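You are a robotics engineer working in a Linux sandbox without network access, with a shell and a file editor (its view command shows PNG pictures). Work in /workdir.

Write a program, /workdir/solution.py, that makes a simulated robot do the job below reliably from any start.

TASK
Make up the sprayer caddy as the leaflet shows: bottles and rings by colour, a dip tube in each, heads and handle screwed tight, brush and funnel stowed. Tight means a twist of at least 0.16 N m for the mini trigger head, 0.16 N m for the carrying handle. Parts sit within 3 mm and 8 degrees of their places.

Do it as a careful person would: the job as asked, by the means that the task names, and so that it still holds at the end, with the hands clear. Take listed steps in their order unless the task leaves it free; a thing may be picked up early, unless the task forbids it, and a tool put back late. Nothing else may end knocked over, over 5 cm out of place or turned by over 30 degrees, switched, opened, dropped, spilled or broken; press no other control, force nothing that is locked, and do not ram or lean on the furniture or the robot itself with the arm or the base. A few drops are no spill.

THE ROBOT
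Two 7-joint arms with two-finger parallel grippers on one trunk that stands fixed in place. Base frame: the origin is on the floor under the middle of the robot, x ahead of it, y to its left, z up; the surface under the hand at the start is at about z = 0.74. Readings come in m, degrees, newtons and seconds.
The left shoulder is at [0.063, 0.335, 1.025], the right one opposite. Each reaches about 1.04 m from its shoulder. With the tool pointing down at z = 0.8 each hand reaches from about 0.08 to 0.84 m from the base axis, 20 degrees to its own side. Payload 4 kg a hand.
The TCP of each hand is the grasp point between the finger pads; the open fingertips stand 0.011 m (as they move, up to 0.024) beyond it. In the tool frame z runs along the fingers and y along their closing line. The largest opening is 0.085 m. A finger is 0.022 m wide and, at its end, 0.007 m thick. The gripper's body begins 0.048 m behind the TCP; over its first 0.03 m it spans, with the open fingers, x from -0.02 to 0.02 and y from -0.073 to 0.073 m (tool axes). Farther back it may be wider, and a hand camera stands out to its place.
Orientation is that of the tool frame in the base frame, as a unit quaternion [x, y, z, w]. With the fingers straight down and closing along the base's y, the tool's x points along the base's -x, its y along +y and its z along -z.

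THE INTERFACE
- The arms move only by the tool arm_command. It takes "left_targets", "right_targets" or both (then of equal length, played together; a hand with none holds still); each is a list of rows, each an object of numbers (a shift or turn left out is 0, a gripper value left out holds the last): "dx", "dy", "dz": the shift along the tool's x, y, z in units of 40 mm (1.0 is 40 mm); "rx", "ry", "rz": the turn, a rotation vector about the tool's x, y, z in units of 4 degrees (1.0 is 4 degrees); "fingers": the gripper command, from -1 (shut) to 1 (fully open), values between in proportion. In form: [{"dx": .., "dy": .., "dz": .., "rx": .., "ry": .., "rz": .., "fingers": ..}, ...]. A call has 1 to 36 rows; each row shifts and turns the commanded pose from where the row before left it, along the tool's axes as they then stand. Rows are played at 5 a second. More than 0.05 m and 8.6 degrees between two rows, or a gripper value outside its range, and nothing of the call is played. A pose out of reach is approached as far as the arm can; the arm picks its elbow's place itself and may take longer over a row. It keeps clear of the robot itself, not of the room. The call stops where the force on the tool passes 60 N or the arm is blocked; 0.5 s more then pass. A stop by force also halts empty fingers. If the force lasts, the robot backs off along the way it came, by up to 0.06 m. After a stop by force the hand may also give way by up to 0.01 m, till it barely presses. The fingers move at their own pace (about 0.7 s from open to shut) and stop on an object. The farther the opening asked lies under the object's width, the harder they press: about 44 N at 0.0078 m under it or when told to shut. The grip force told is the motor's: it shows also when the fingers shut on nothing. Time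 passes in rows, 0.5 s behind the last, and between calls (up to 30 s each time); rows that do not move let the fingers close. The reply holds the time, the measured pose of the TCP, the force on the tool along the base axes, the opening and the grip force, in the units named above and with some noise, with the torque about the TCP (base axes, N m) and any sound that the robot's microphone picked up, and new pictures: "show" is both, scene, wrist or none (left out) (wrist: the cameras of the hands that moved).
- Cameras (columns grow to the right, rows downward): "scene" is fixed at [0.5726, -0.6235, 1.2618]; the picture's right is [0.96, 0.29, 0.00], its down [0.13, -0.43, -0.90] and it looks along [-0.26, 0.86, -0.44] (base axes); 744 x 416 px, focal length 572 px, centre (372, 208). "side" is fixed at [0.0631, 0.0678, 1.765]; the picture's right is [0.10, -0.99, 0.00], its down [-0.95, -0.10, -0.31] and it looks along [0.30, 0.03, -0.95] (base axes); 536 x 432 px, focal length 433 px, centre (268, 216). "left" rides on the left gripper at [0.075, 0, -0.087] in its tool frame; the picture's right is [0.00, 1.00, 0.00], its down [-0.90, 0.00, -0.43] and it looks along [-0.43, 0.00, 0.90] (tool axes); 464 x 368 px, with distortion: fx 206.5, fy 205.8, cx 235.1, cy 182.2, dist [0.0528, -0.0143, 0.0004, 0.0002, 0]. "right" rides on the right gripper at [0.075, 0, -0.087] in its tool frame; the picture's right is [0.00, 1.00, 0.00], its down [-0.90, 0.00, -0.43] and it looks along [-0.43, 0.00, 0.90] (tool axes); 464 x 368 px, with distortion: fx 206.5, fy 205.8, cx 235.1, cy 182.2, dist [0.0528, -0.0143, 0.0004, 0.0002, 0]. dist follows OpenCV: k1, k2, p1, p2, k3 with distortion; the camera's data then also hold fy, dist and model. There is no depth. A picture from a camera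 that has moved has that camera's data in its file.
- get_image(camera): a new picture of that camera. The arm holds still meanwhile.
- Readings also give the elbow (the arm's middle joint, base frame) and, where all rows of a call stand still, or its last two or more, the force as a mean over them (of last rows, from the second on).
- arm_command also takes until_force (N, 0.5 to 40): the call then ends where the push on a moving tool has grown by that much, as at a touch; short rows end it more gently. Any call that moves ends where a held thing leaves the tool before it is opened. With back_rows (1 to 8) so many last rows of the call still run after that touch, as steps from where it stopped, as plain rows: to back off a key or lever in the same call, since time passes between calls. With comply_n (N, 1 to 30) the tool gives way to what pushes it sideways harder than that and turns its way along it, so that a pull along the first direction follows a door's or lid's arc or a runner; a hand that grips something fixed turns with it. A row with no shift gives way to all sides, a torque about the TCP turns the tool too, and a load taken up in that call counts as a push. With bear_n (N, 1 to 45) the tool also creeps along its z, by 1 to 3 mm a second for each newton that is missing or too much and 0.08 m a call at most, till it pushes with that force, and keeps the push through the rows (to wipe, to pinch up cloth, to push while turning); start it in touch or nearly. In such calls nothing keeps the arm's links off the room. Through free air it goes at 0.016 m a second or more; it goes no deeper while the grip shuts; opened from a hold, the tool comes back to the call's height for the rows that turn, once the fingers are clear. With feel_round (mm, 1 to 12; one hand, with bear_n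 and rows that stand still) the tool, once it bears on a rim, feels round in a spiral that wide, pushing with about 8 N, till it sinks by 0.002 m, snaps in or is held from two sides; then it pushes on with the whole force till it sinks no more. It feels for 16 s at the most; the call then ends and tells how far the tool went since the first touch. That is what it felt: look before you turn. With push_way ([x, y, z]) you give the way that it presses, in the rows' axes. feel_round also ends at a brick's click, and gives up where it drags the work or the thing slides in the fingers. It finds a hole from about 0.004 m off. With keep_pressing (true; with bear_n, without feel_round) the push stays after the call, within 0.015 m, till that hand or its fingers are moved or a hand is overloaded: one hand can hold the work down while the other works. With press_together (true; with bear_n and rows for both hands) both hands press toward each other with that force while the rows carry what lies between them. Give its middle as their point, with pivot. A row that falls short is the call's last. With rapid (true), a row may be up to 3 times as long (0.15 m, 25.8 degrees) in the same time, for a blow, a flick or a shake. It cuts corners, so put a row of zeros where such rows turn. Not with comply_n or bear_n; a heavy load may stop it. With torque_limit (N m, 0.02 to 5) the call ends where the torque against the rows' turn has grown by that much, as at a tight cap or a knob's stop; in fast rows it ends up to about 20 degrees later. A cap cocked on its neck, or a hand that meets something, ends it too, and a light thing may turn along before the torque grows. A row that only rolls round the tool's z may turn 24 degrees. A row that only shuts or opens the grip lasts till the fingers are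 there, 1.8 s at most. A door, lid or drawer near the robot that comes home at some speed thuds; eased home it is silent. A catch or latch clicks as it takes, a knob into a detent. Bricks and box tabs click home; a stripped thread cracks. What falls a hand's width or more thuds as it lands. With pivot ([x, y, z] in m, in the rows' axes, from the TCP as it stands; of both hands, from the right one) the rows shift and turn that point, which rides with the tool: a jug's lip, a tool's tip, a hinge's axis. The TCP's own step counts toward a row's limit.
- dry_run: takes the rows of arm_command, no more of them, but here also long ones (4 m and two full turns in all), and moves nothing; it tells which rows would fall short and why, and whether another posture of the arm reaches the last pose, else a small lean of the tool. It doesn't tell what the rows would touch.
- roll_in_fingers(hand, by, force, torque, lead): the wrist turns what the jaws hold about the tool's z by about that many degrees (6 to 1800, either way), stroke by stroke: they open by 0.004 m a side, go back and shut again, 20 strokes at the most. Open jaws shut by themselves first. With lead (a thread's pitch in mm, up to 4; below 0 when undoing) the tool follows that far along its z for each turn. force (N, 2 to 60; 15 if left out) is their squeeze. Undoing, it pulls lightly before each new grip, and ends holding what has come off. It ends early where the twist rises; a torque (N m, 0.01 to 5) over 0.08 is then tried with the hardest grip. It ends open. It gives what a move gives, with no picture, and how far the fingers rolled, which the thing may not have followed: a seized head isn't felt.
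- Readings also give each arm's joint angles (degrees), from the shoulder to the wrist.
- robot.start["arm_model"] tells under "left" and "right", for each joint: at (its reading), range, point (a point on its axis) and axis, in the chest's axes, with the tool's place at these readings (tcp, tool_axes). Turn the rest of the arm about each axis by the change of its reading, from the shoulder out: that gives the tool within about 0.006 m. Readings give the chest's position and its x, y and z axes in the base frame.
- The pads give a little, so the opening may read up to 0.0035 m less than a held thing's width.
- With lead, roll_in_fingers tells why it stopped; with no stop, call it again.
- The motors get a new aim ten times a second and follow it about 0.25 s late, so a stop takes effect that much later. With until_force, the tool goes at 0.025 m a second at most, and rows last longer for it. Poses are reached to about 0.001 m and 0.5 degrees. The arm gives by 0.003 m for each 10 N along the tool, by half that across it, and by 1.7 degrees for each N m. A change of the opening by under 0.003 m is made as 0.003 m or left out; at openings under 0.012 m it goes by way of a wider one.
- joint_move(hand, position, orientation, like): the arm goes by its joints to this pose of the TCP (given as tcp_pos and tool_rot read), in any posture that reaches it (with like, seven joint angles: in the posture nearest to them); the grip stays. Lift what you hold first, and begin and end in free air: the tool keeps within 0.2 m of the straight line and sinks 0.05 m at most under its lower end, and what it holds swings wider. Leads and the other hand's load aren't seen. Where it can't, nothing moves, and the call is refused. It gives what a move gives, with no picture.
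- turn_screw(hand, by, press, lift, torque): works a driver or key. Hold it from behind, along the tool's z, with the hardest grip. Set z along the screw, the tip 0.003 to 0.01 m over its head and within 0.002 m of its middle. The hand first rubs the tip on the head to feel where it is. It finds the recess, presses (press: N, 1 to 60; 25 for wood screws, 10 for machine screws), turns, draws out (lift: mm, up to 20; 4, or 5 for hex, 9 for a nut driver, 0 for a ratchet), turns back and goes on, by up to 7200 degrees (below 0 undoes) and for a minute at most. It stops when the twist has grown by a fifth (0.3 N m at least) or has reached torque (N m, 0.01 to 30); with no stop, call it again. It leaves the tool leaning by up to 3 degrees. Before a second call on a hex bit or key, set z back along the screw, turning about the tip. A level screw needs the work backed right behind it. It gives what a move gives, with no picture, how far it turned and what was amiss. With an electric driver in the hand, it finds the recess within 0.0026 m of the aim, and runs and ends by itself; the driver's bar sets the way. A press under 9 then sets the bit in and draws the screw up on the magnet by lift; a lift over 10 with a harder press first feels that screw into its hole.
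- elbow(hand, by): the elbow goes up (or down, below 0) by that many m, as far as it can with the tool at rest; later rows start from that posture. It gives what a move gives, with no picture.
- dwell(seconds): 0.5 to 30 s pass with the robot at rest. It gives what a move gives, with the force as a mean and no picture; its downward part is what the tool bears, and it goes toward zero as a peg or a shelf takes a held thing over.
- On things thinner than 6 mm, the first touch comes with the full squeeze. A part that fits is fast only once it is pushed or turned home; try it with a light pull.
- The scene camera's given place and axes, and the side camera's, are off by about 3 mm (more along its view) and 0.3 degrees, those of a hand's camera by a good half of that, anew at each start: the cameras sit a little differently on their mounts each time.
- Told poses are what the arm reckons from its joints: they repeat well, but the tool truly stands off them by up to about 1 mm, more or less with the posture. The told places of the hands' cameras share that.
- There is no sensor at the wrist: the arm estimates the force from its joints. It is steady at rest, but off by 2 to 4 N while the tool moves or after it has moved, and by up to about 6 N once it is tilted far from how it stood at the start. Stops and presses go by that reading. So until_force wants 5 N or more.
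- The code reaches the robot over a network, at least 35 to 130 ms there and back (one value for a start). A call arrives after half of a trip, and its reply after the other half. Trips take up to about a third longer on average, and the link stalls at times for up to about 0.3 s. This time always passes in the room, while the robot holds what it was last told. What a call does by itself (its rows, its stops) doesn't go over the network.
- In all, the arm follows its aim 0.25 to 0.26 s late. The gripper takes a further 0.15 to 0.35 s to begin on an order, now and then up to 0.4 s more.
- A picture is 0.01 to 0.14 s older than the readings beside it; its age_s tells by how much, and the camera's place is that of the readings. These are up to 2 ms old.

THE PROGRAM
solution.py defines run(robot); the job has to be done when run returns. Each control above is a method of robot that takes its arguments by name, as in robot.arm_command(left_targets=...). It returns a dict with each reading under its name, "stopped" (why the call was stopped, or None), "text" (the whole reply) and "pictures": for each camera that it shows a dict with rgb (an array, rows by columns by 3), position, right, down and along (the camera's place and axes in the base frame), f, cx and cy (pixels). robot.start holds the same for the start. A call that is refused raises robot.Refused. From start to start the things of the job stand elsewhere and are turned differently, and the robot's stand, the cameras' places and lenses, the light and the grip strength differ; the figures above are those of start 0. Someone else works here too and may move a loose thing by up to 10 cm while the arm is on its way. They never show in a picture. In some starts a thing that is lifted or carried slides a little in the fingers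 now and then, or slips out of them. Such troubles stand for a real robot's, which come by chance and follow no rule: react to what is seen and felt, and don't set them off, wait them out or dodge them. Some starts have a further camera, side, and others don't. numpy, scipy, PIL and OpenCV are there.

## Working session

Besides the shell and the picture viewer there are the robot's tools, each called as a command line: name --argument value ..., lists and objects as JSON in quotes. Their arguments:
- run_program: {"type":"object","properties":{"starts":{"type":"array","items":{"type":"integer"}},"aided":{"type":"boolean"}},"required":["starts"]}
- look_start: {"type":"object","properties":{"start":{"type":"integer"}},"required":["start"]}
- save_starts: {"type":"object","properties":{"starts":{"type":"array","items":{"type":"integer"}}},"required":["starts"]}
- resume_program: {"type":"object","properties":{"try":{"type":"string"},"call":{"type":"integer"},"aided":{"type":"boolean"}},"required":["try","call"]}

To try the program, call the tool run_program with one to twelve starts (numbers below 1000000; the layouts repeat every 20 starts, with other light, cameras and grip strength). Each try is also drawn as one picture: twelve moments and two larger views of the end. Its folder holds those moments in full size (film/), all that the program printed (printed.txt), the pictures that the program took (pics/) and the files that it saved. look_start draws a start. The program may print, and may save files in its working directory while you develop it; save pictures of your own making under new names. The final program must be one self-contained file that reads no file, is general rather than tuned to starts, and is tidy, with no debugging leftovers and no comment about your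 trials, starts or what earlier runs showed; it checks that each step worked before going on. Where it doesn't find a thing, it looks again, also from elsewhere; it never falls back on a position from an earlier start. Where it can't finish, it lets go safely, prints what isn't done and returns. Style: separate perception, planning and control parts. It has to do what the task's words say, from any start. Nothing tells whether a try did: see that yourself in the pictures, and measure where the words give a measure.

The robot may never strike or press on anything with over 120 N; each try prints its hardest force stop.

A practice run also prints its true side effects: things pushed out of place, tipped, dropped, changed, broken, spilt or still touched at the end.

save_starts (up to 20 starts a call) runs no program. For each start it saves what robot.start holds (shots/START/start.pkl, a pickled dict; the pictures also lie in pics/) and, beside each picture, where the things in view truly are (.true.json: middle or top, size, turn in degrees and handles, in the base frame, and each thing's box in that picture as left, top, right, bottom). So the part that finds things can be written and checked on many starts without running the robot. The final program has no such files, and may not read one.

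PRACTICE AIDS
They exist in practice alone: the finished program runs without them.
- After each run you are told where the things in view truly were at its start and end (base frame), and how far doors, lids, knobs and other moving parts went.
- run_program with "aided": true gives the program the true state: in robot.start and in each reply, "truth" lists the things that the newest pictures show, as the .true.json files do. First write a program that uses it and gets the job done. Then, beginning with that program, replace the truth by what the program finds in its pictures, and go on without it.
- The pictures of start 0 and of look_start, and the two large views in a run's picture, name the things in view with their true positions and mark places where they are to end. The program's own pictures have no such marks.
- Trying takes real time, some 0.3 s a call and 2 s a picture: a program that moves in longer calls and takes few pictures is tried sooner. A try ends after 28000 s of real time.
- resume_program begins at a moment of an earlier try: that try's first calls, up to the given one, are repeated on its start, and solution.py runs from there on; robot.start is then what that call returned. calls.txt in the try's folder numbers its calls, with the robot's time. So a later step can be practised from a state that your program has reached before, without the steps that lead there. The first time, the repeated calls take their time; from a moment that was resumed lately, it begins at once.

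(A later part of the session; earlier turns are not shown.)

```bash
cd /workdir && cat src/f1_body.py src/f2_moves.py src/g_job.py
```

```text
# ======================================================================================
# Control: the robot's calls
# ======================================================================================

class Trouble(Exception):
    """A step did not go as planned."""


class Body:
    """The robot's arms, grippers and cameras, with their latest readings."""

    ROW = dict(dx=0.04, dy=0.04, dz=0.04, rx=4.0, ry=4.0, rz=4.0)     # the units of a row
    GIVE = 0.33 * MM                                                   # of the arm along the tool, for each newton

    def __init__(self, robot):
        self.robot, self.readings = robot, robot.start
        self.arms = {hand: Arm(robot.start["arm_model"][hand], robot.start) for hand in HANDS}
        self.mounts = {hand: np.eye(4) for hand in HANDS}
        self.aims = {hand: self.tool(hand) for hand in HANDS}
        self.table_colours = {}

    def tool(self, hand):
        return pose(self.readings[f"{hand}_tcp_pos"], Rotation.from_quat(self.readings[f"{hand}_tool_rot"]).as_matrix())

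    def joints(self, hand):
        return np.array(self.readings[f"{hand}_joint angles"])

    def opening(self, hand):
        return min(self.readings[f"{hand}_opening"], WIDEST)

    def twist(self, hand):
        """The torque that works against a tightening turn."""
        return self.readings[f"{hand}_torque"][2]

    def push(self, hand):
        return self.readings[f"{hand}_force"][2]

    def holds(self, hand):
        return self.readings[f"{hand}_grasp_force"] > 6 and self.opening(hand) > 0.7 * MM

    def command(self, hand, rows, **options):
        """Plays rows of any number; False if something stopped them."""
        for first in range(0, len(rows), 36):
            self.readings = self.robot.arm_command(**{f"{hand}_targets": rows[first:first + 36]}, **options)
            if self.readings["stopped"]:
                return False
        return True

    def track(self, hand, goal, pressing=False):
        """Keeps track of the commanded pose, from which the next rows count. The arm stands a little off it."""
        tool = self.tool(hand)
        if pressing:
            self.aims[hand] = pose([*goal[:2, 3], tool[2, 3] - self.GIVE * self.push(hand)],
                                   turn(Z, heading(tool[:3, 0]) - heading(goal[:3, 0])) @ goal[:3, :3])
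        elif self.readings["stopped"] or gap(goal, tool) > 1.5 * MM or turn_between(goal, tool) > 1:
            self.aims[hand] = tool
        else:
            self.aims[hand] = blend(goal, tool, 0.3)

    def play(self, hand, poses, still=0, **options):
        """Moves the tool through poses, one row each, and then waits for some rows."""
        rows, poses = [], [self.aims[hand], *poses]
        for A, B in zip(poses, poses[1:]):
            step = invert(A) @ B
            amounts = [*step[:3, 3], *np.degrees(rotation_vector(step[:3, :3]))]
            rows.append({name: float(amount / size) for (name, size), amount in zip(self.ROW.items(), amounts)})
        arrived = self.command(hand, rows + [dict(dx=0.0)] * still, **options)
        self.track(hand, poses[-1], "bear_n" in options)
        return arrived

    def move(self, hand, *stops, step=0.045, **options):
        """Moves the tool in straight lines through the stops."""
        poses = [T for A, B in zip([self.aims[hand], *stops], stops) for T in line(A, B, step)]
        return self.play(hand, poses, **options)

    def move_joints(self, hand, leg):
        goal = leg.poses[-1]
        try:
            self.readings = self.robot.joint_move(hand=hand, position=goal[:3, 3].tolist(), like=leg.joints.tolist(),
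                                                  orientation=Rotation.from_matrix(goal[:3, :3]).as_quat().tolist())
        except self.robot.Refused:
            return self.move(hand, *leg.poses)
        self.track(hand, goal)
        return not self.readings["stopped"]

    def grip(self, hand, opening):
        self.command(hand, [dict(fingers=float(np.clip(2 * opening / WIDEST - 1, -1, 1)))])

    def rest(self, hand):
        self.play(hand, [], still=2)

    def relax(self, hand):
        """Ends a push or a twist."""
        self.move(hand, self.tool(hand))

    def view(self, camera, picture):
        view = View(picture, self.mounts.get(camera, np.eye(4)), camera if camera in HANDS else None,
                    {hand: self.tool(hand) for hand in HANDS}, {hand: self.opening(hand) for hand in HANDS},
                    self.table_colours.get(camera))
        self.table_colours[camera] = view.table_colour
        return view

    def look(self, camera):
        return self.view(camera, self.robot.get_image(camera=camera)["pictures"][camera])

    def calibrate(self, hand, views):
        """Corrects the hand camera's place, also in the views that are given."""
        error = mount_error(views)
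        self.mounts[hand] = self.mounts[hand] @ error
        return error
# ======================================================================================
# Control: getting about and looking round
# ======================================================================================

GUARD = 12.0        # the push, in newtons, at which a move among the things gives up
PITCHED = turn(Y, -25) @ FACING         # the hand's camera looks straight down


class Pilot:
    """Moves the hands along planned routes and takes the pictures that the scene needs."""

    def __init__(self, body, scene):
        self.body, self.scene = body, scene

    def posture(self, hand):
        return Posture(self.body.joints(hand), self.body.tool(hand), self.body.opening(hand), self.scene.load(hand))

    def space(self, hand):
        arm, other = self.body.arms[OTHER[hand]], self.posture(OTHER[hand])
        return Space(self.body.arms[hand], self.scene.resting + other.bodies(), self.scene.bench,
                     np.vstack([arm.balls(other.joints)[0], arm.trunk]))

    def check_load(self, hand):
        part = self.scene.load(hand)
        if part and not self.body.holds(hand):
            raise Trouble(f"the {part.name} slipped out of the {hand} hand")

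    def creep(self, hand, *stops, still=0):
        """A straight move that gives up at a touch."""
        arrived = self.body.move(hand, *stops, step=0.01, still=still, until_force=GUARD)
        self.check_load(hand)
        if not arrived:
            raise Trouble(f"the {hand} hand met something on its way")

    def route(self, hand, goal):
        return Router(self.space(hand), self.posture(hand), goal).find()

    def follow(self, hand, legs):
        posture = self.posture(hand)
        for leg in legs:
            start, end = self.body.tool(hand), leg.poses[-1]
            if leg.joints is not None:
                arrived = self.body.move_joints(hand, leg)
            elif posture.lowest(end) < min(OPEN_AIR, posture.lowest(start) + 0.02):
                arrived = self.body.move(hand, end, step=0.01, until_force=GUARD)
            else:
                arrived = self.body.move(hand, end, step=0.03 if posture.lowest(start) < OPEN_AIR else 0.045)
            self.check_load(hand)
            if not arrived or gap(self.body.tool(hand), end) > 0.01:
                raise Trouble(f"the {hand} hand was held up on its way")

    def travel(self, hand, goal):
        legs = self.route(hand, goal)
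        if legs is None and self.posture(hand).lowest(self.body.tool(hand)) < OPEN_AIR:
            self.creep(hand, shifted(self.body.tool(hand), 0.04 * Z))
            legs = self.route(hand, goal)
        if legs is None:
            raise Trouble(f"no free route for the {hand} hand")
        self.follow(hand, legs)

    def park(self, hand):
        if gap(self.body.tool(hand), PARKED[hand]) > 0.01:
            self.travel(hand, PARKED[hand])

    def look(self, hand):
        self.body.rest(hand)
        self.check_load(hand)
        return self.body.look(hand)

    def reach_any(self, hand, tools):
        """Moves the hand to the first of the tool poses that it can get to; False if there is none."""
        space, posture = self.space(hand), self.posture(hand)
        q, margins = self.body.arms[hand].solve(tools)
        for T, usable in zip(tools, (margins > 2) & (space.elbow_room(q) > 0.012)):
            if usable and space.carrying(T, posture.opening, posture.load) > Router.MARGIN:
                legs = self.route(hand, T)
                if legs is not None:
                    self.follow(hand, legs)
                    return True
        return False

    def look_from(self, hand, tools):
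        return self.look(hand) if self.reach_any(hand, tools) else None

    def overlook(self, hand, tool, point):
        """Views (one or none) from straight above a point, with the hand turned as it will be for its work there."""
        aside = (point - carry(tool, CAMERA[:3, 3])) * [1, 1, 0]
        rise = max(0.02, OPEN_AIR + 0.005 - self.posture(hand).lowest(tool))
        view = self.look_from(hand, [shifted(tool, share * aside + (rise + more) * Z)
                                     for share in (1, 0.6, 0) for more in (0, 0.03, 0.06)])
        return [view] if view else []

    def scan(self, hand, stations):
        """Views from those of the stations (x, y, z, rotation) that the hand can get to, or near to."""
        views = []
        for *place, rotation in stations:
            inward = unit([0.45 - place[0], self.body.arms[hand].shoulder[1] / 2 - place[1], 0])
            views.append(self.look_from(hand, [pose(place + pull * inward + rise * Z, rotation)
                                               for pull in (0, 0.04, 0.08) for rise in (0, 0.03, 0.06)]))
        return [view for view in views if view]

    def scan_table(self):
        """Views of the whole table from both hands, which also calibrate their cameras."""
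        left = min(0.33, self.scene.bench.wall - 0.1)
        stations = dict(left=[(0.375, left, 1.02, FACING), (0.49, left, 1.0, PITCHED), (0.49, 0.18, 1.0, PITCHED), (0.375, 0.18, 1.02, FACING)],
                        right=[(0.375, -0.22, 1.02, FACING), (0.51, -0.22, 1.0, PITCHED), (0.51, -0.02, 1.0, PITCHED), (0.375, -0.02, 1.02, FACING)])
        views = []
        for hand in HANDS:
            self.park(OTHER[hand])
            if not self.scene.load(hand):
                self.body.grip(hand, WIDEST)
            views += self.scan(hand, stations[hand])
        return views

    def scan_round(self, point, height=0.95):
        """Views of the table round a point from the nearer hand, or the one that is empty."""
        hand = min(HANDS, key=lambda hand: abs(self.body.arms[hand].shoulder[1] - point[1]) + 0.3 * bool(self.scene.load(hand)))
        self.park(OTHER[hand])
        if not self.scene.load(hand):
            self.body.grip(hand, WIDEST)
        x, y = np.clip(point[:2], [0.3, -0.25], [0.62, self.scene.bench.wall - 0.12])
        return self.scan(hand, [(x + dx, y + dy, height, FACING) for dx, dy in ((-0.07, -0.06), (0.03, 0.0), (-0.07, 0.06))])
# ======================================================================================
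# The job
# ======================================================================================

class Job:
    """Fills the caddy's slots in the leaflet's order."""

    PATIENCE = 8        # failures after which a slot is given up

    def __init__(self, robot):
        self.body = Body(robot)
        self.scene = Scene(Bench(self.nearest_wall()))
        self.pilot = Pilot(self.body, self.scene)
        self.hands = Hands(self.body, self.scene, self.pilot)
        self.slot = None        # the one that is being worked on
        self.sought = []        # lost things that have been looked for

    def nearest_wall(self):
        """The wall on the left can be no nearer than the left arm stands at the start."""
        hand = carry(self.body.tool("left"), whole_hand(WIDEST).corners)[:, 1].max()
        arm = self.body.arms["left"].balls(self.body.joints("left"))[0][:, 1].max() + Arm.GIRTH
        return max(hand, arm, self.body.arms["left"].shoulder[1] + 0.12) + 5 * MM

    def wanted(self, kind, colour):
        """How many things of a kind and colour the job needs but has not found."""
        needed = sum((slot.kind, slot.colour) == (kind, colour) and not slot.part for slot in self.scene.slots)
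        return (needed if kind in FITS else 1) - len(self.scene.loose(kind, colour))

    def find_all(self, views, kind, colour=None, **where):
        """Searches the views for what is wanted of a kind; if they fall short, returns the best false trail."""
        while self.wanted(kind, colour) > 0:
            sighting = self.scene.find(views, kind, colour, **where)
            if not sighting.credible:
                return sighting
        return None

    def survey(self):
        scene = self.scene
        fixed = [self.body.view(camera, picture) for camera, picture in self.body.robot.start["pictures"].items()
                 if camera not in HANDS]
        views = self.pilot.scan_table()
        for hand in HANDS:
            own = [view for view in views if view.hand == hand]
            error = self.body.calibrate(hand, sorted(own, key=lambda view: view.pose[2, 2])[:2])
            for view in own:
                view.pose = view.pose @ error
        scene.bench = Bench(find_wall(views) or scene.bench.wall, find_edge(views))
        scene.things = scene.others(scene.one("unseen"))
        self.find_all(views, "caddy")
        self.find_all(views + fixed, "leaflet", area=np.array([[0.65, -0.15], [1.0, 0.45]]))
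        for kind in ("rack", "board"):
            self.find_all(views, kind)
        for kind, colour in itertools.product(("bottle", "ring"), POCKETS):
            self.find_all(views + fixed * (kind == "bottle"), kind, colour)
        for kind in ("handle", "tube", "brush"):
            self.find_all(views, kind)
        board = scene.one("board")
        views = [view for view in views if view.hand == "right"]
        if board:
            along = board.pose[:3, 0] * np.sign(board.pose[0, 0])
            stations = (0.12, PITCHED), (0.06, FACING), (-0.06, FACING), (-0.17, FACING)
            views += self.pilot.scan("right", [(*(board.centre + offset * along)[:2], 0.9, lean) for offset, lean in stations])
        self.find_all(views, "funnel")
        if board:
            self.find_all(views, "head", area=np.clip(board.centre[:2] + [[-0.28, -0.14], [0.28, 0.14]], *scene.area()))

    def hunt(self, kind, colour):
        """Looks for what is missing: round where it was last, all over the table, and closely at what looked most like it."""
        scene = self.scene

        def look_round(point, reach, fallen):
            views, area = self.pilot.scan_round(point), scene.area(point, reach)
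            if self.find_all(views, kind, colour, area=area) and fallen:
                self.find_all(views, kind, colour, area=scene.area(point, 0.1), fallen=True)

        for old in [thing for thing in scene.last_seen if (thing.kind, thing.colour) == (kind, colour)]:
            if self.wanted(kind, colour) > 0:
                look_round(old.centre, 0.16, kind in FITS)
        if self.wanted(kind, colour) > 0:
            views = self.pilot.scan_table()
            trails = [self.find_all(views, kind, colour, area=area) for area in [scene.area(), *scene.tiles()]]
            trails = sorted((trail for trail in trails if trail and trail.in_sight), key=lambda trail: -trail.quality)
            for place in distinct(trails[0].thing, [trail.thing.pose for trail in trails], 0.1, 2) if trails else ():
                if self.wanted(kind, colour) > 0:
                    look_round(carry(place, trails[0].thing.shape.centre), 0.08, kind in FITS)
        if self.wanted(kind, colour) <= 0:
            scene.last_seen = [thing for thing in scene.last_seen if (thing.kind, thing.colour) != (kind, colour)]

    def catch_up(self):
        """Looks for what has gone from its place, so that the hands can keep clear of it."""
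        while news := [thing for thing in self.scene.last_seen if thing not in self.sought]:
            self.sought += [thing for thing in news if thing.name == news[0].name]
            self.hunt(news[0].kind, news[0].colour)
        if not self.scene.one("caddy"):
            self.hunt("caddy", None)
        if not self.scene.one("caddy"):
            raise Trouble("the caddy is nowhere to be seen")

    def choose(self, slots):
        """The slot, part and plan to go on with, and the least room that the plan leaves."""
        for least_room, detours in ((1.5 * MM, False), (1.5 * MM, True), (0.3 * MM, True), (-1 * MM, True)):
            best = Plan(), None, None
            for slot in slots if slots[0].colour else slots[:1]:
                for part in self.scene.loose(slot.kind, slot.colour):
                    plan = self.hands.planner(part, least_room).plan(slot, self.scene.seat(slot), detours=detours)
                    best = min(best, (plan, slot, part), key=lambda option: option[0].cost)
                    if best[0].cost < (2.3 if part.pose[2, 2] < 0.9 else 0.8):
                        return *best, least_room
            if best[0].start:
                return *best, least_room
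        raise Trouble(f"no way to take and fit the {slots[0].name}")

    def carry_on(self, slot, part):
        """Takes a held part one step nearer to its slot. One that is held badly is put down, to be taken anew."""
        for least_room in (1.5 * MM, 0.0) if self.hands.doubts < 2 else ():
            step = self.hands.planner(part, least_room).plan(slot, self.scene.seat(slot), self.hands.held(part)).step
            if isinstance(step, Meeting):
                return self.hands.hand_over(part, step)
            if step:
                return self.hands.fit(part, slot, step) if step.in_slot else self.hands.set_down(part, step)
        slot.failures += 0.5
        return self.hands.put_away(part)

    def advance(self, slots):
        """One step towards filling one of the slots, which are all of a kind."""
        part = self.scene.load("left") or self.scene.load("right")
        if not part:
            slots = sorted(slots, key=lambda slot: (not slot.part, slot.failures))
            self.slot = slots[0]
        self.catch_up()
        if part:
            return self.carry_on(self.slot, part)
        if self.slot.part:
            return self.hands.retighten(self.slot)
        if not self.scene.loose(self.slot.kind, self.slot.colour):
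            self.hunt(self.slot.kind, self.slot.colour)
            self.slot.failures += 2 * (not self.scene.loose(self.slot.kind, self.slot.colour))
        plan, self.slot, part, least_room = self.choose(slots)
        return self.hands.take(part, plan.start, least_room)

    def recover(self):
        """Sorts out what the hands hold after a step that failed, and looks whether things still stand as they did."""
        target, self.hands.target = self.hands.target, None
        for hand in HANDS:
            self.body.rest(hand)
            if self.scene.load(hand) and not self.body.holds(hand):
                self.hands.release(self.scene.load(hand))
                target = None
            elif self.body.holds(hand) and not self.scene.load(hand):
                self.hands.let_go(hand, min(WIDEST, self.body.opening(hand) + 0.014))
        if target:
            self.hands.misses.append(target.tool)
            self.hands.doubts += 0.5 * (not target.in_slot)
            if not self.scene.load(target.hand):
                self.scene.review(self.pilot.scan_round(target.tool[:3, 3]), target.tool[:3, 3], 0.1)

    def attempt(self, step, *arguments):
        """Runs a step and returns how much of a failure it was, from 0 to 1."""
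        try:
            step(*arguments)
            return 0.0
        except Moved as moved:
            print(f"Not where it was: {moved}.")
            return 0.5
        except Exception as trouble:
            print(f"Trouble: {trouble}.")
            if step != self.recover:
                self.attempt(self.recover)
            return 1.0

    def open_slots(self, kind):
        """The slots of a kind that are still worth a try and have all that goes under them."""
        slots = self.scene.slots
        return [slot for k, slot in enumerate(slots) if slot.kind == kind and not slot.done and slot.failures < self.PATIENCE
                and all(other.done for other in slots[:k] if slot.pocket and other.pocket == slot.pocket)]

    def empty_hands(self):
        for hand, _ in itertools.product(HANDS, range(10)):
            if self.scene.load(hand):
                self.attempt(self.hands.put_away, self.scene.load(hand))

    def run(self):
        if self.attempt(self.survey):
            self.attempt(self.survey)
        for kind in FITS:
            while slots := self.open_slots(kind):
                failure = self.attempt(self.advance, slots)
                for slot in [self.slot] if self.slot in slots else slots:
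                    slot.failures += failure
                if self.slot.failures >= self.PATIENCE:
                    self.empty_hands()
        for hand in HANDS:
            self.attempt(self.pilot.park, hand)
        undone = [slot.name for slot in self.scene.slots if not slot.done]
        print("Not done: " + ", ".join(undone) + "." if undone else "The caddy is made up.")


def run(robot):
    cv2.setNumThreads(1)
    Job(robot).run()
```

```bash
cd /workdir && cat dev/h.py dev/cp.py dev/mk.py dev/taps.py; cat dev/sum.sh
```

```text
# ---- development harness ----
import sys,time,pickle,os,traceback,builtins,resource
np.set_printoptions(precision=4,suppress=True,linewidth=200,legacy='1.25')
D=dict(calls=0,pics=0,t=0,job=None,truth=[],n=0); LOG=open('log.txt','w',buffering=1); VIEWS=open('views.pkl','wb'); T0=time.time()
def log(*a): builtins.print(f"{D['t']:.0f}s c{D['calls']} u{time.process_time():.0f}",*a,file=LOG)
SHORT=[]
class Abort(BaseException): pass
def print(*a):
    e=sys.exc_info()[1]
    if e and not isinstance(e,(Trouble,Moved)): log(traceback.format_exc()); SHORT.append(traceback.format_exc()[-500:])
    log('PRINT',*a); SHORT.append(f"{D['t']:.0f}s "+' '.join(map(str,a))[:150])
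    if len(SHORT)>=globals().get('MAXT',99): raise Abort()
class Proxy:
    def __init__(s,r): s.r=r; s.start=r.start; s.Refused=r.Refused
    def __getattr__(s,n):
        def f(**k):
            try: r=getattr(s.r,n)(**k)
            except s.Refused as e: log('REFUSED',n,str(e)[:200]); raise
            finally: D['calls']+=1
            D['t']=r.get('time_s',D['t'])
            if r.get('truth'): t=r['truth']; D['truth']=t['things'] if isinstance(t,dict) else t
            if n=='get_image': D['pics']+=1
            else:
                h=k.get('hand') or ('left' if 'left_targets' in k else 'right'); rows=k.get(h+'_targets',[])
                extra=[l[:160] for l in r['text'].split('\n') if not l.startswith(('left_','right_','chest','time_s')) and not any(w in l for w in('joints allow','stops so far','hardest press of'))]
                log('   .',n[:5],h[0],len(rows),{a:b for a,b in k.items() if a in('until_force','bear_n','torque_limit')} or '',np.array(r[h+'_tcp_pos']),'F',r[h+'_force'],'Mz',r[h+'_torque'][2],'w',r[h+'_opening'],r[h+'_grasp_force'],'q',np.round(r[h+'_joint angles']).astype(int),*extra)
            return r
        return f
def dump_things(): return [(t.kind,t.pose.copy(),t.colour,t.hand) for t in D['job'].scene.things]
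def picture(tag,view,things,others):
    os.makedirs('ov',exist_ok=True); t=things[0]; c=carry(view.placed(t),t.shape.centre); u,d=view.project(c); r=max(28,min(200,1.5*t.shape.radius*view.focal[0]/max(d,.03))); k=300/(2*r)
    im=cv2.warpAffine(view.rgb,np.array([[k,0,150-k*u[0]],[0,k,150-k*u[1]]]),(300,300),flags=cv2.INTER_CUBIC)
    for t in things:
        for p in visible_edges(view,t,others,step=max(1.5,5/k))[1]: cv2.circle(im,tuple(np.round(((p-u)*k+150)*16).astype(int)),12,(255,0,255),-1,cv2.LINE_AA,4)
    D['n']+=1; cv2.putText(im,f"{D['n']} {tag}",(3,14),0,.45,(255,255,0),1); cv2.imwrite(f"ov/{D['n']:03d}.jpg",im[...,::-1]); return f"ov{D['n']}"
def wrap_method(cls,name,after=None,before=None):
    f=getattr(cls,name)
    def g(self,*a,**k):
        b=before(self,*a,**k) if before else None
        r=f(self,*a,**k)
        if after: after(self,r,b,*a,**k)
        return r
    setattr(cls,name,g)
def dp(A,B): return f"d{((B[:3,3]-A[:3,3])*1000).round(1)} r{np.degrees(rotation_vector(B[:3,:3]@A[:3,:3].T)).round(1)}"
def terr(thing,P):
    c=carry(P,thing.shape.centre); k=[t for t in D['truth'] if thing.kind in t['name'] and (not thing.colour or thing.colour in t['name'])]
    k=min(k,key=lambda t:np.linalg.norm(np.array(t['centre'])-c),default=None)
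    return '' if k is None or np.linalg.norm(k['centre']-c)>.05 else f"truth-est {((k['centre']-c)*1000).round(1)} tilt {k.get('tilt')}"
def sg(s): return f"m{s.match:.2f} s{s.support:.2f}"
def _view(self,r,b,camera,pic):
    r.index=D['pics']; pickle.dump((r.index,camera,{k:v for k,v in pic.items() if k!='rgb'},cv2.imencode('.png',r.rgb)[1],self.mounts.get(camera,np.eye(4)),r.tools,r.openings,r.table_colour,dump_things() if D['job'] else []),VIEWS); VIEWS.flush()
wrap_method(Body,'view',_view)
wrap_method(Body,'calibrate',lambda s,r,b,h,v:log('calib',h,(r[:3,3]*1000).round(2)))
_search=search
def search(views,known,thing,*a,**k):
    r=_search(views,known,thing,*a,**k); v=min(views,key=lambda v:np.linalg.norm(v.project(r.thing.centre)[0]-[232,150])+1e3*(v.hand is None))
    log('search',r.thing.name,sg(r),r.credible,r.thing.centre,f'tilt {angle_between(r.thing.pose[:3,2],Z):.0f}',terr(r.thing,r.thing.pose),picture('find '+sg(r),v,[r.thing],known)); return r
_examine=examine
def examine(*a,**k): D['last']=r=_examine(*a,**k); return r
_polish=polish
def polish(*a,**k): D['last']=r=_polish(*a,**k); return r
wrap_method(Scene,'recheck',lambda s,r,b,t,v,near:log(' recheck',t.name,r,sg(D['last']),dp(b,t.pose),terr(t,t.pose),f'v{v[-1].index}',picture('re '+sg(D['last']),v[-1],[t],s.things) if (not r or t is D.get('target')) else ''),lambda s,t,v,near:t.pose.copy())
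wrap_method(Scene,'measure_load',lambda s,r,b,t,v,h:log(' load',t.name,sg(r),dp(b[0],r.thing.pose),(t.pose[:3,3]*1000).round(1),terr(t,v.placed(t)),f'v{v.index}','SLID'*(h.pose is not b[0]),f'px{v.shift(t.at(b[1],t.hand),t):.1f}',picture('load '+sg(r),v,[r.thing],s.others(t))),lambda s,t,v,h:(h.pose,t.pose.copy()))
wrap_method(Scene,'measure_offered',lambda s,r,b,t,v:log(' offered',t.name,sg(r),dp(t.pose,r.thing.pose),f'v{v[-1].index}',picture('offer '+sg(r),v[-1],[r.thing],s.others(t))))
wrap_method(Scene,'aim',lambda s,r,b,slot,v:log(' aim',r[:3,3],dp(s.seat(slot),r),v and picture('aim',v[-1],[x.part for x in s.slots[::-1] if x.pocket==slot.pocket and x.part and slot.kind in ON_BOTTLE] or [s.one('caddy')],s.things)))
wrap_method(Scene,'inspect',lambda s,r,b,slot,v:log(' inspect',slot.name,r,sg(D['last']),dp(slot.part.pose,D['last'].thing.pose),terr(slot.part,slot.part.pose),f'v{v[-1].index}',picture('insp '+sg(D['last']),v[-1],[D['last'].thing],s.others(slot.part))))
wrap_method(Hands,'put_away',None,lambda s,p:log('PUTAWAY',p.name))
wrap_method(Hands,'retighten',None,lambda s,slot:log('RETIGHTEN',slot.name))
def sd(st): return f"{st.hand} tilt {angle_between(st.tool[:3,2],-Z):.0f} w{st.grasp.width/MM:.0f} at {st.tool[:3,3]} cost {st.cost:.2f} open {st.opening:.3f} rise {st.rise:.3f}"
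wrap_method(Hands,'take',None,lambda s,p,st,lr:(D.update(target=p),log('TAKE',p.name,sd(st),lr)))
wrap_method(Hands,'hand_over',None,lambda s,p,m:log('HANDOVER',p.name,m.taker,m.place[:3,3],f'{m.cost:.2f}'))
wrap_method(Hands,'set_down',None,lambda s,p,st:log('SETDOWN',p.name,sd(st)))
wrap_method(Hands,'fit',lambda s,r,b,p,slot,st:(log('DONE',slot.name),checkpoint()),lambda s,p,slot,st:log('FIT',slot.name,sd(st)))
wrap_method(Hands,'press_in',lambda s,r,b,p,slot,st:log(' in:',slot.kind,r,'calls',D['calls']-b,dp(st.tool,s.body.tool(st.hand)),'seat',st.place[:3,3]),lambda *a:D['calls'])
wrap_method(Hands,'tighten',lambda s,r,b,slot,*a:log(' tight',slot.kind,f'from {b:.0f} turned {slot.wound:.0f} spin {wrap(slot.spin):.0f}'),lambda s,slot,*a:slot.spin)
wrap_method(Hands,'wind',lambda s,r,b,slot,h,*a,**k:log(f'  wind {slot.wound:.1f} twist {s.body.twist(h)} w{s.body.opening(h)}'))
wrap_method(Body,'track',None,lambda s,h,g,*a:log('    . off',((s.tool(h)[:3,3]-g[:3,3])*1000).round(1)) if gap(s.tool(h),g)>.0012 else 0)
wrap_method(Job,'hunt',lambda s,r,b,*a:log('HUNT',*a,s.wanted(*a)))
wrap_method(Hands,'has_caught',lambda s,r,b,*a:log(' CAUGHT',r))
wrap_method(Hands,'start_thread',lambda s,r,b,slot,h,a:log(' THREAD',r,f'sunk {(b-s.body.tool(h)[2,3])*1000:.1f} wound {slot.wound:.0f}'),lambda s,slot,h,a:s.body.tool(h)[2,3])
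if globals().get('WITNESS'): wrap_method(Hands,'press_in',None,lambda s,p,slot,st:slot.kind in WITNESS and log(' witness',slot.kind,f"v{s.body.look('scene').index}"))
if globals().get('PULL'): wrap_method(Hands,'start_thread',lambda s,r,b,slot,h,a:r and slot.pocket in PULL and s.has_caught(slot,h))
def checkpoint():
    j=D['job']; sc=j.scene; os.makedirs('cp',exist_ok=True)
    pickle.dump(dict(things=dump_things(),slots=[(sc.things.index(x.part) if x.part else None,x.spin,x.done) for x in sc.slots],wall=sc.bench.wall,edge=sc.bench.edge,mounts=j.body.mounts,colours=j.body.table_colours,start={k:v for k,v in D['start'].items() if k not in('pictures','truth')},calls=D['calls']),open(f"cp/{D['calls']}.pkl",'wb')); log('CHECKPOINT',D['calls'])
wrap_method(Job,'survey',lambda s,r,b:(log('SURVEYED wall',s.scene.bench,len(s.scene.things)),checkpoint()))
def run(robot):
    cv2.setNumThreads(1); p=Proxy(robot); D['start']=robot.start; cp=None
    if RESUME:
        cp=pickle.load(open(f'/workdir/runs/{RESUME[0]}/cp/{RESUME[1]}.pkl','rb')); D['start']=p.start=cp['start']; D['calls']=cp['calls']
    try:
        D['job']=j=Job(p)
        if cp:
            j.body.readings=robot.start; j.body.aims={h:j.body.tool(h) for h in HANDS}; sc=j.scene; sc.bench=Bench(cp['wall'],cp.get('edge')); sc.things=[make(k,P,c) for k,P,c,h in cp['things']]; j.body.mounts=cp['mounts']; j.body.table_colours=cp['colours']; j.survey=lambda:None
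            for x,(i,spin,done) in zip(sc.slots,cp['slots']): x.part=None if i is None else sc.things[i]; x.spin=spin; x.done=done; x.wound=x.fit.winding*done
        if 'ONLY0' in globals(): globals()['ONLY']=ONLY0(j)
        for x in j.scene.slots:
            if not ONLY(x): x.failures=99
        if 'setup' in globals(): setup(j)
        j.run()
    except Abort: pass
    except Exception: log(traceback.format_exc()); SHORT.append(traceback.format_exc()[-900:])
    builtins.print('\n'.join(SHORT[-14:]),f"\nsim {D['t']:.0f} cpu {time.process_time():.0f} real {time.time()-T0:.0f} calls {D['calls']} mem {resource.getrusage(0).ru_maxrss//1024}")
from dv import *
class FakeRobot:
    Refused=Exception
    def __init__(s,start): s.start=start
def load_cp(run,call):
    cp=pickle.load(open(sorted(glob.glob(f'/workdir/runs/{run}*/cp/{call}.pkl'))[0],'rb')); j=Job(FakeRobot(cp['start'])); sc=j.scene
    sc.bench=Bench(cp['wall'],cp.get('edge')); sc.things=[make(k,P,c) for k,P,c,h in cp['things']]; j.body.mounts=cp['mounts']
    for x,(i,spin,done) in zip(sc.slots,cp['slots']): x.part=None if i is None else sc.things[i]; x.spin=spin; x.done=done; x.wound=x.fit.winding*done
    return j
def load_views(run,want,fixed=False):
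    out={}; f=open(sorted(glob.glob(f'/workdir/runs/{run}*/views.pkl'))[0],'rb')
    while True:
        try: i,cam,pic,png,mount,tools,openings,col,things=pickle.load(f)
        except EOFError: return out
        if i in want and cam in HANDS or fixed and cam not in HANDS:
            v=View(dict(pic,rgb=cv2.imdecode(png,1)),mount,cam if cam in HANDS else None,tools,openings,col); v.things=[make(k,P,c).at(P,h) for k,P,c,h in things]; out[i if cam in HANDS else cam]=v
def sd(st): return st and (f"{st.hand} tilt {angle_between(st.tool[:3,2],-Z):.0f} w{st.grasp.width/MM:.0f} at {st.tool[:3,3]} cost {st.cost:.2f}" if isinstance(st,Stop) else f"meet {st.taker} {st.cost:.2f}")
import sys,glob
parts=[open(f).read().strip('\n') for f in sorted(glob.glob('/workdir/src/*.py'))]+[open('/workdir/dev/'+f).read() for f in sys.argv[1:]]
open('/workdir/solution.py','w').write('\n\n\n'.join(parts)+'\n')
import re,sys,glob
kind=sys.argv[2]
for f in sorted(glob.glob(f'/workdir/runs/{sys.argv[1]}*/log.txt')):
    zs=[];on=False;loads=[]
    for l in open(f):
        if ' FIT '+kind in l: on=True; zs=[]; loads=[]
        if on and ' load ' in l: m=re.search(r's(0\.\d+) d\[.*?\] r\[(.*?)\] \[(.*?)\]',l); loads.append((m.group(1),m.group(3).split(),'S'*('SLID' in l)))
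        if on and "until_force': 7.0" in l: zs.append([float(x) for x in re.search(r"\} \[(.*?)\]",l).group(1).split()])
        if on and ' in: '+kind in l:
            d=[float(x) for x in re.search(r'd\[(.*?)\]',l).group(1).split()]; ok='True' in l
            z0=zs[-1][2]*1000-(d[2] if ok else d[2]-2)
            print(f.split('/')[3],l.split()[0],ok,' '.join(f'{z[2]*1000-z0:.1f}' for z in zs),'| xy',d[:2],loads[-1] if loads else '',end=''); on=False
            if not ok or kind not in('head','handle'): print()
        if ' tight '+kind in l: print('  ',l.split('turned')[1].split()[0])
        elif 'PRINT' in l and ('does not get' in l or 'lost its' in l or 'turn' in l): print('  ',l.strip()[:90])
#!/bin/bash
# sum.sh RUN FROM TO [width]: main events between two sim times
awk -v a=${2:-0} -v b=${3:-99999} '{t=$1+0} t>=a && t<=b' /workdir/runs/$1/log.txt | grep -v '    \. ' | grep -v '   \. ' | grep -E "${5:-PRINT|TAKE|FIT|DONE| in:|HUNT|SETDOWN|HANDOVER|PUTAWAY|RETIGHT| load|inspect| tight|offered|search|False|Error|REFUSED}" | cut -c1-${4:-170}
```

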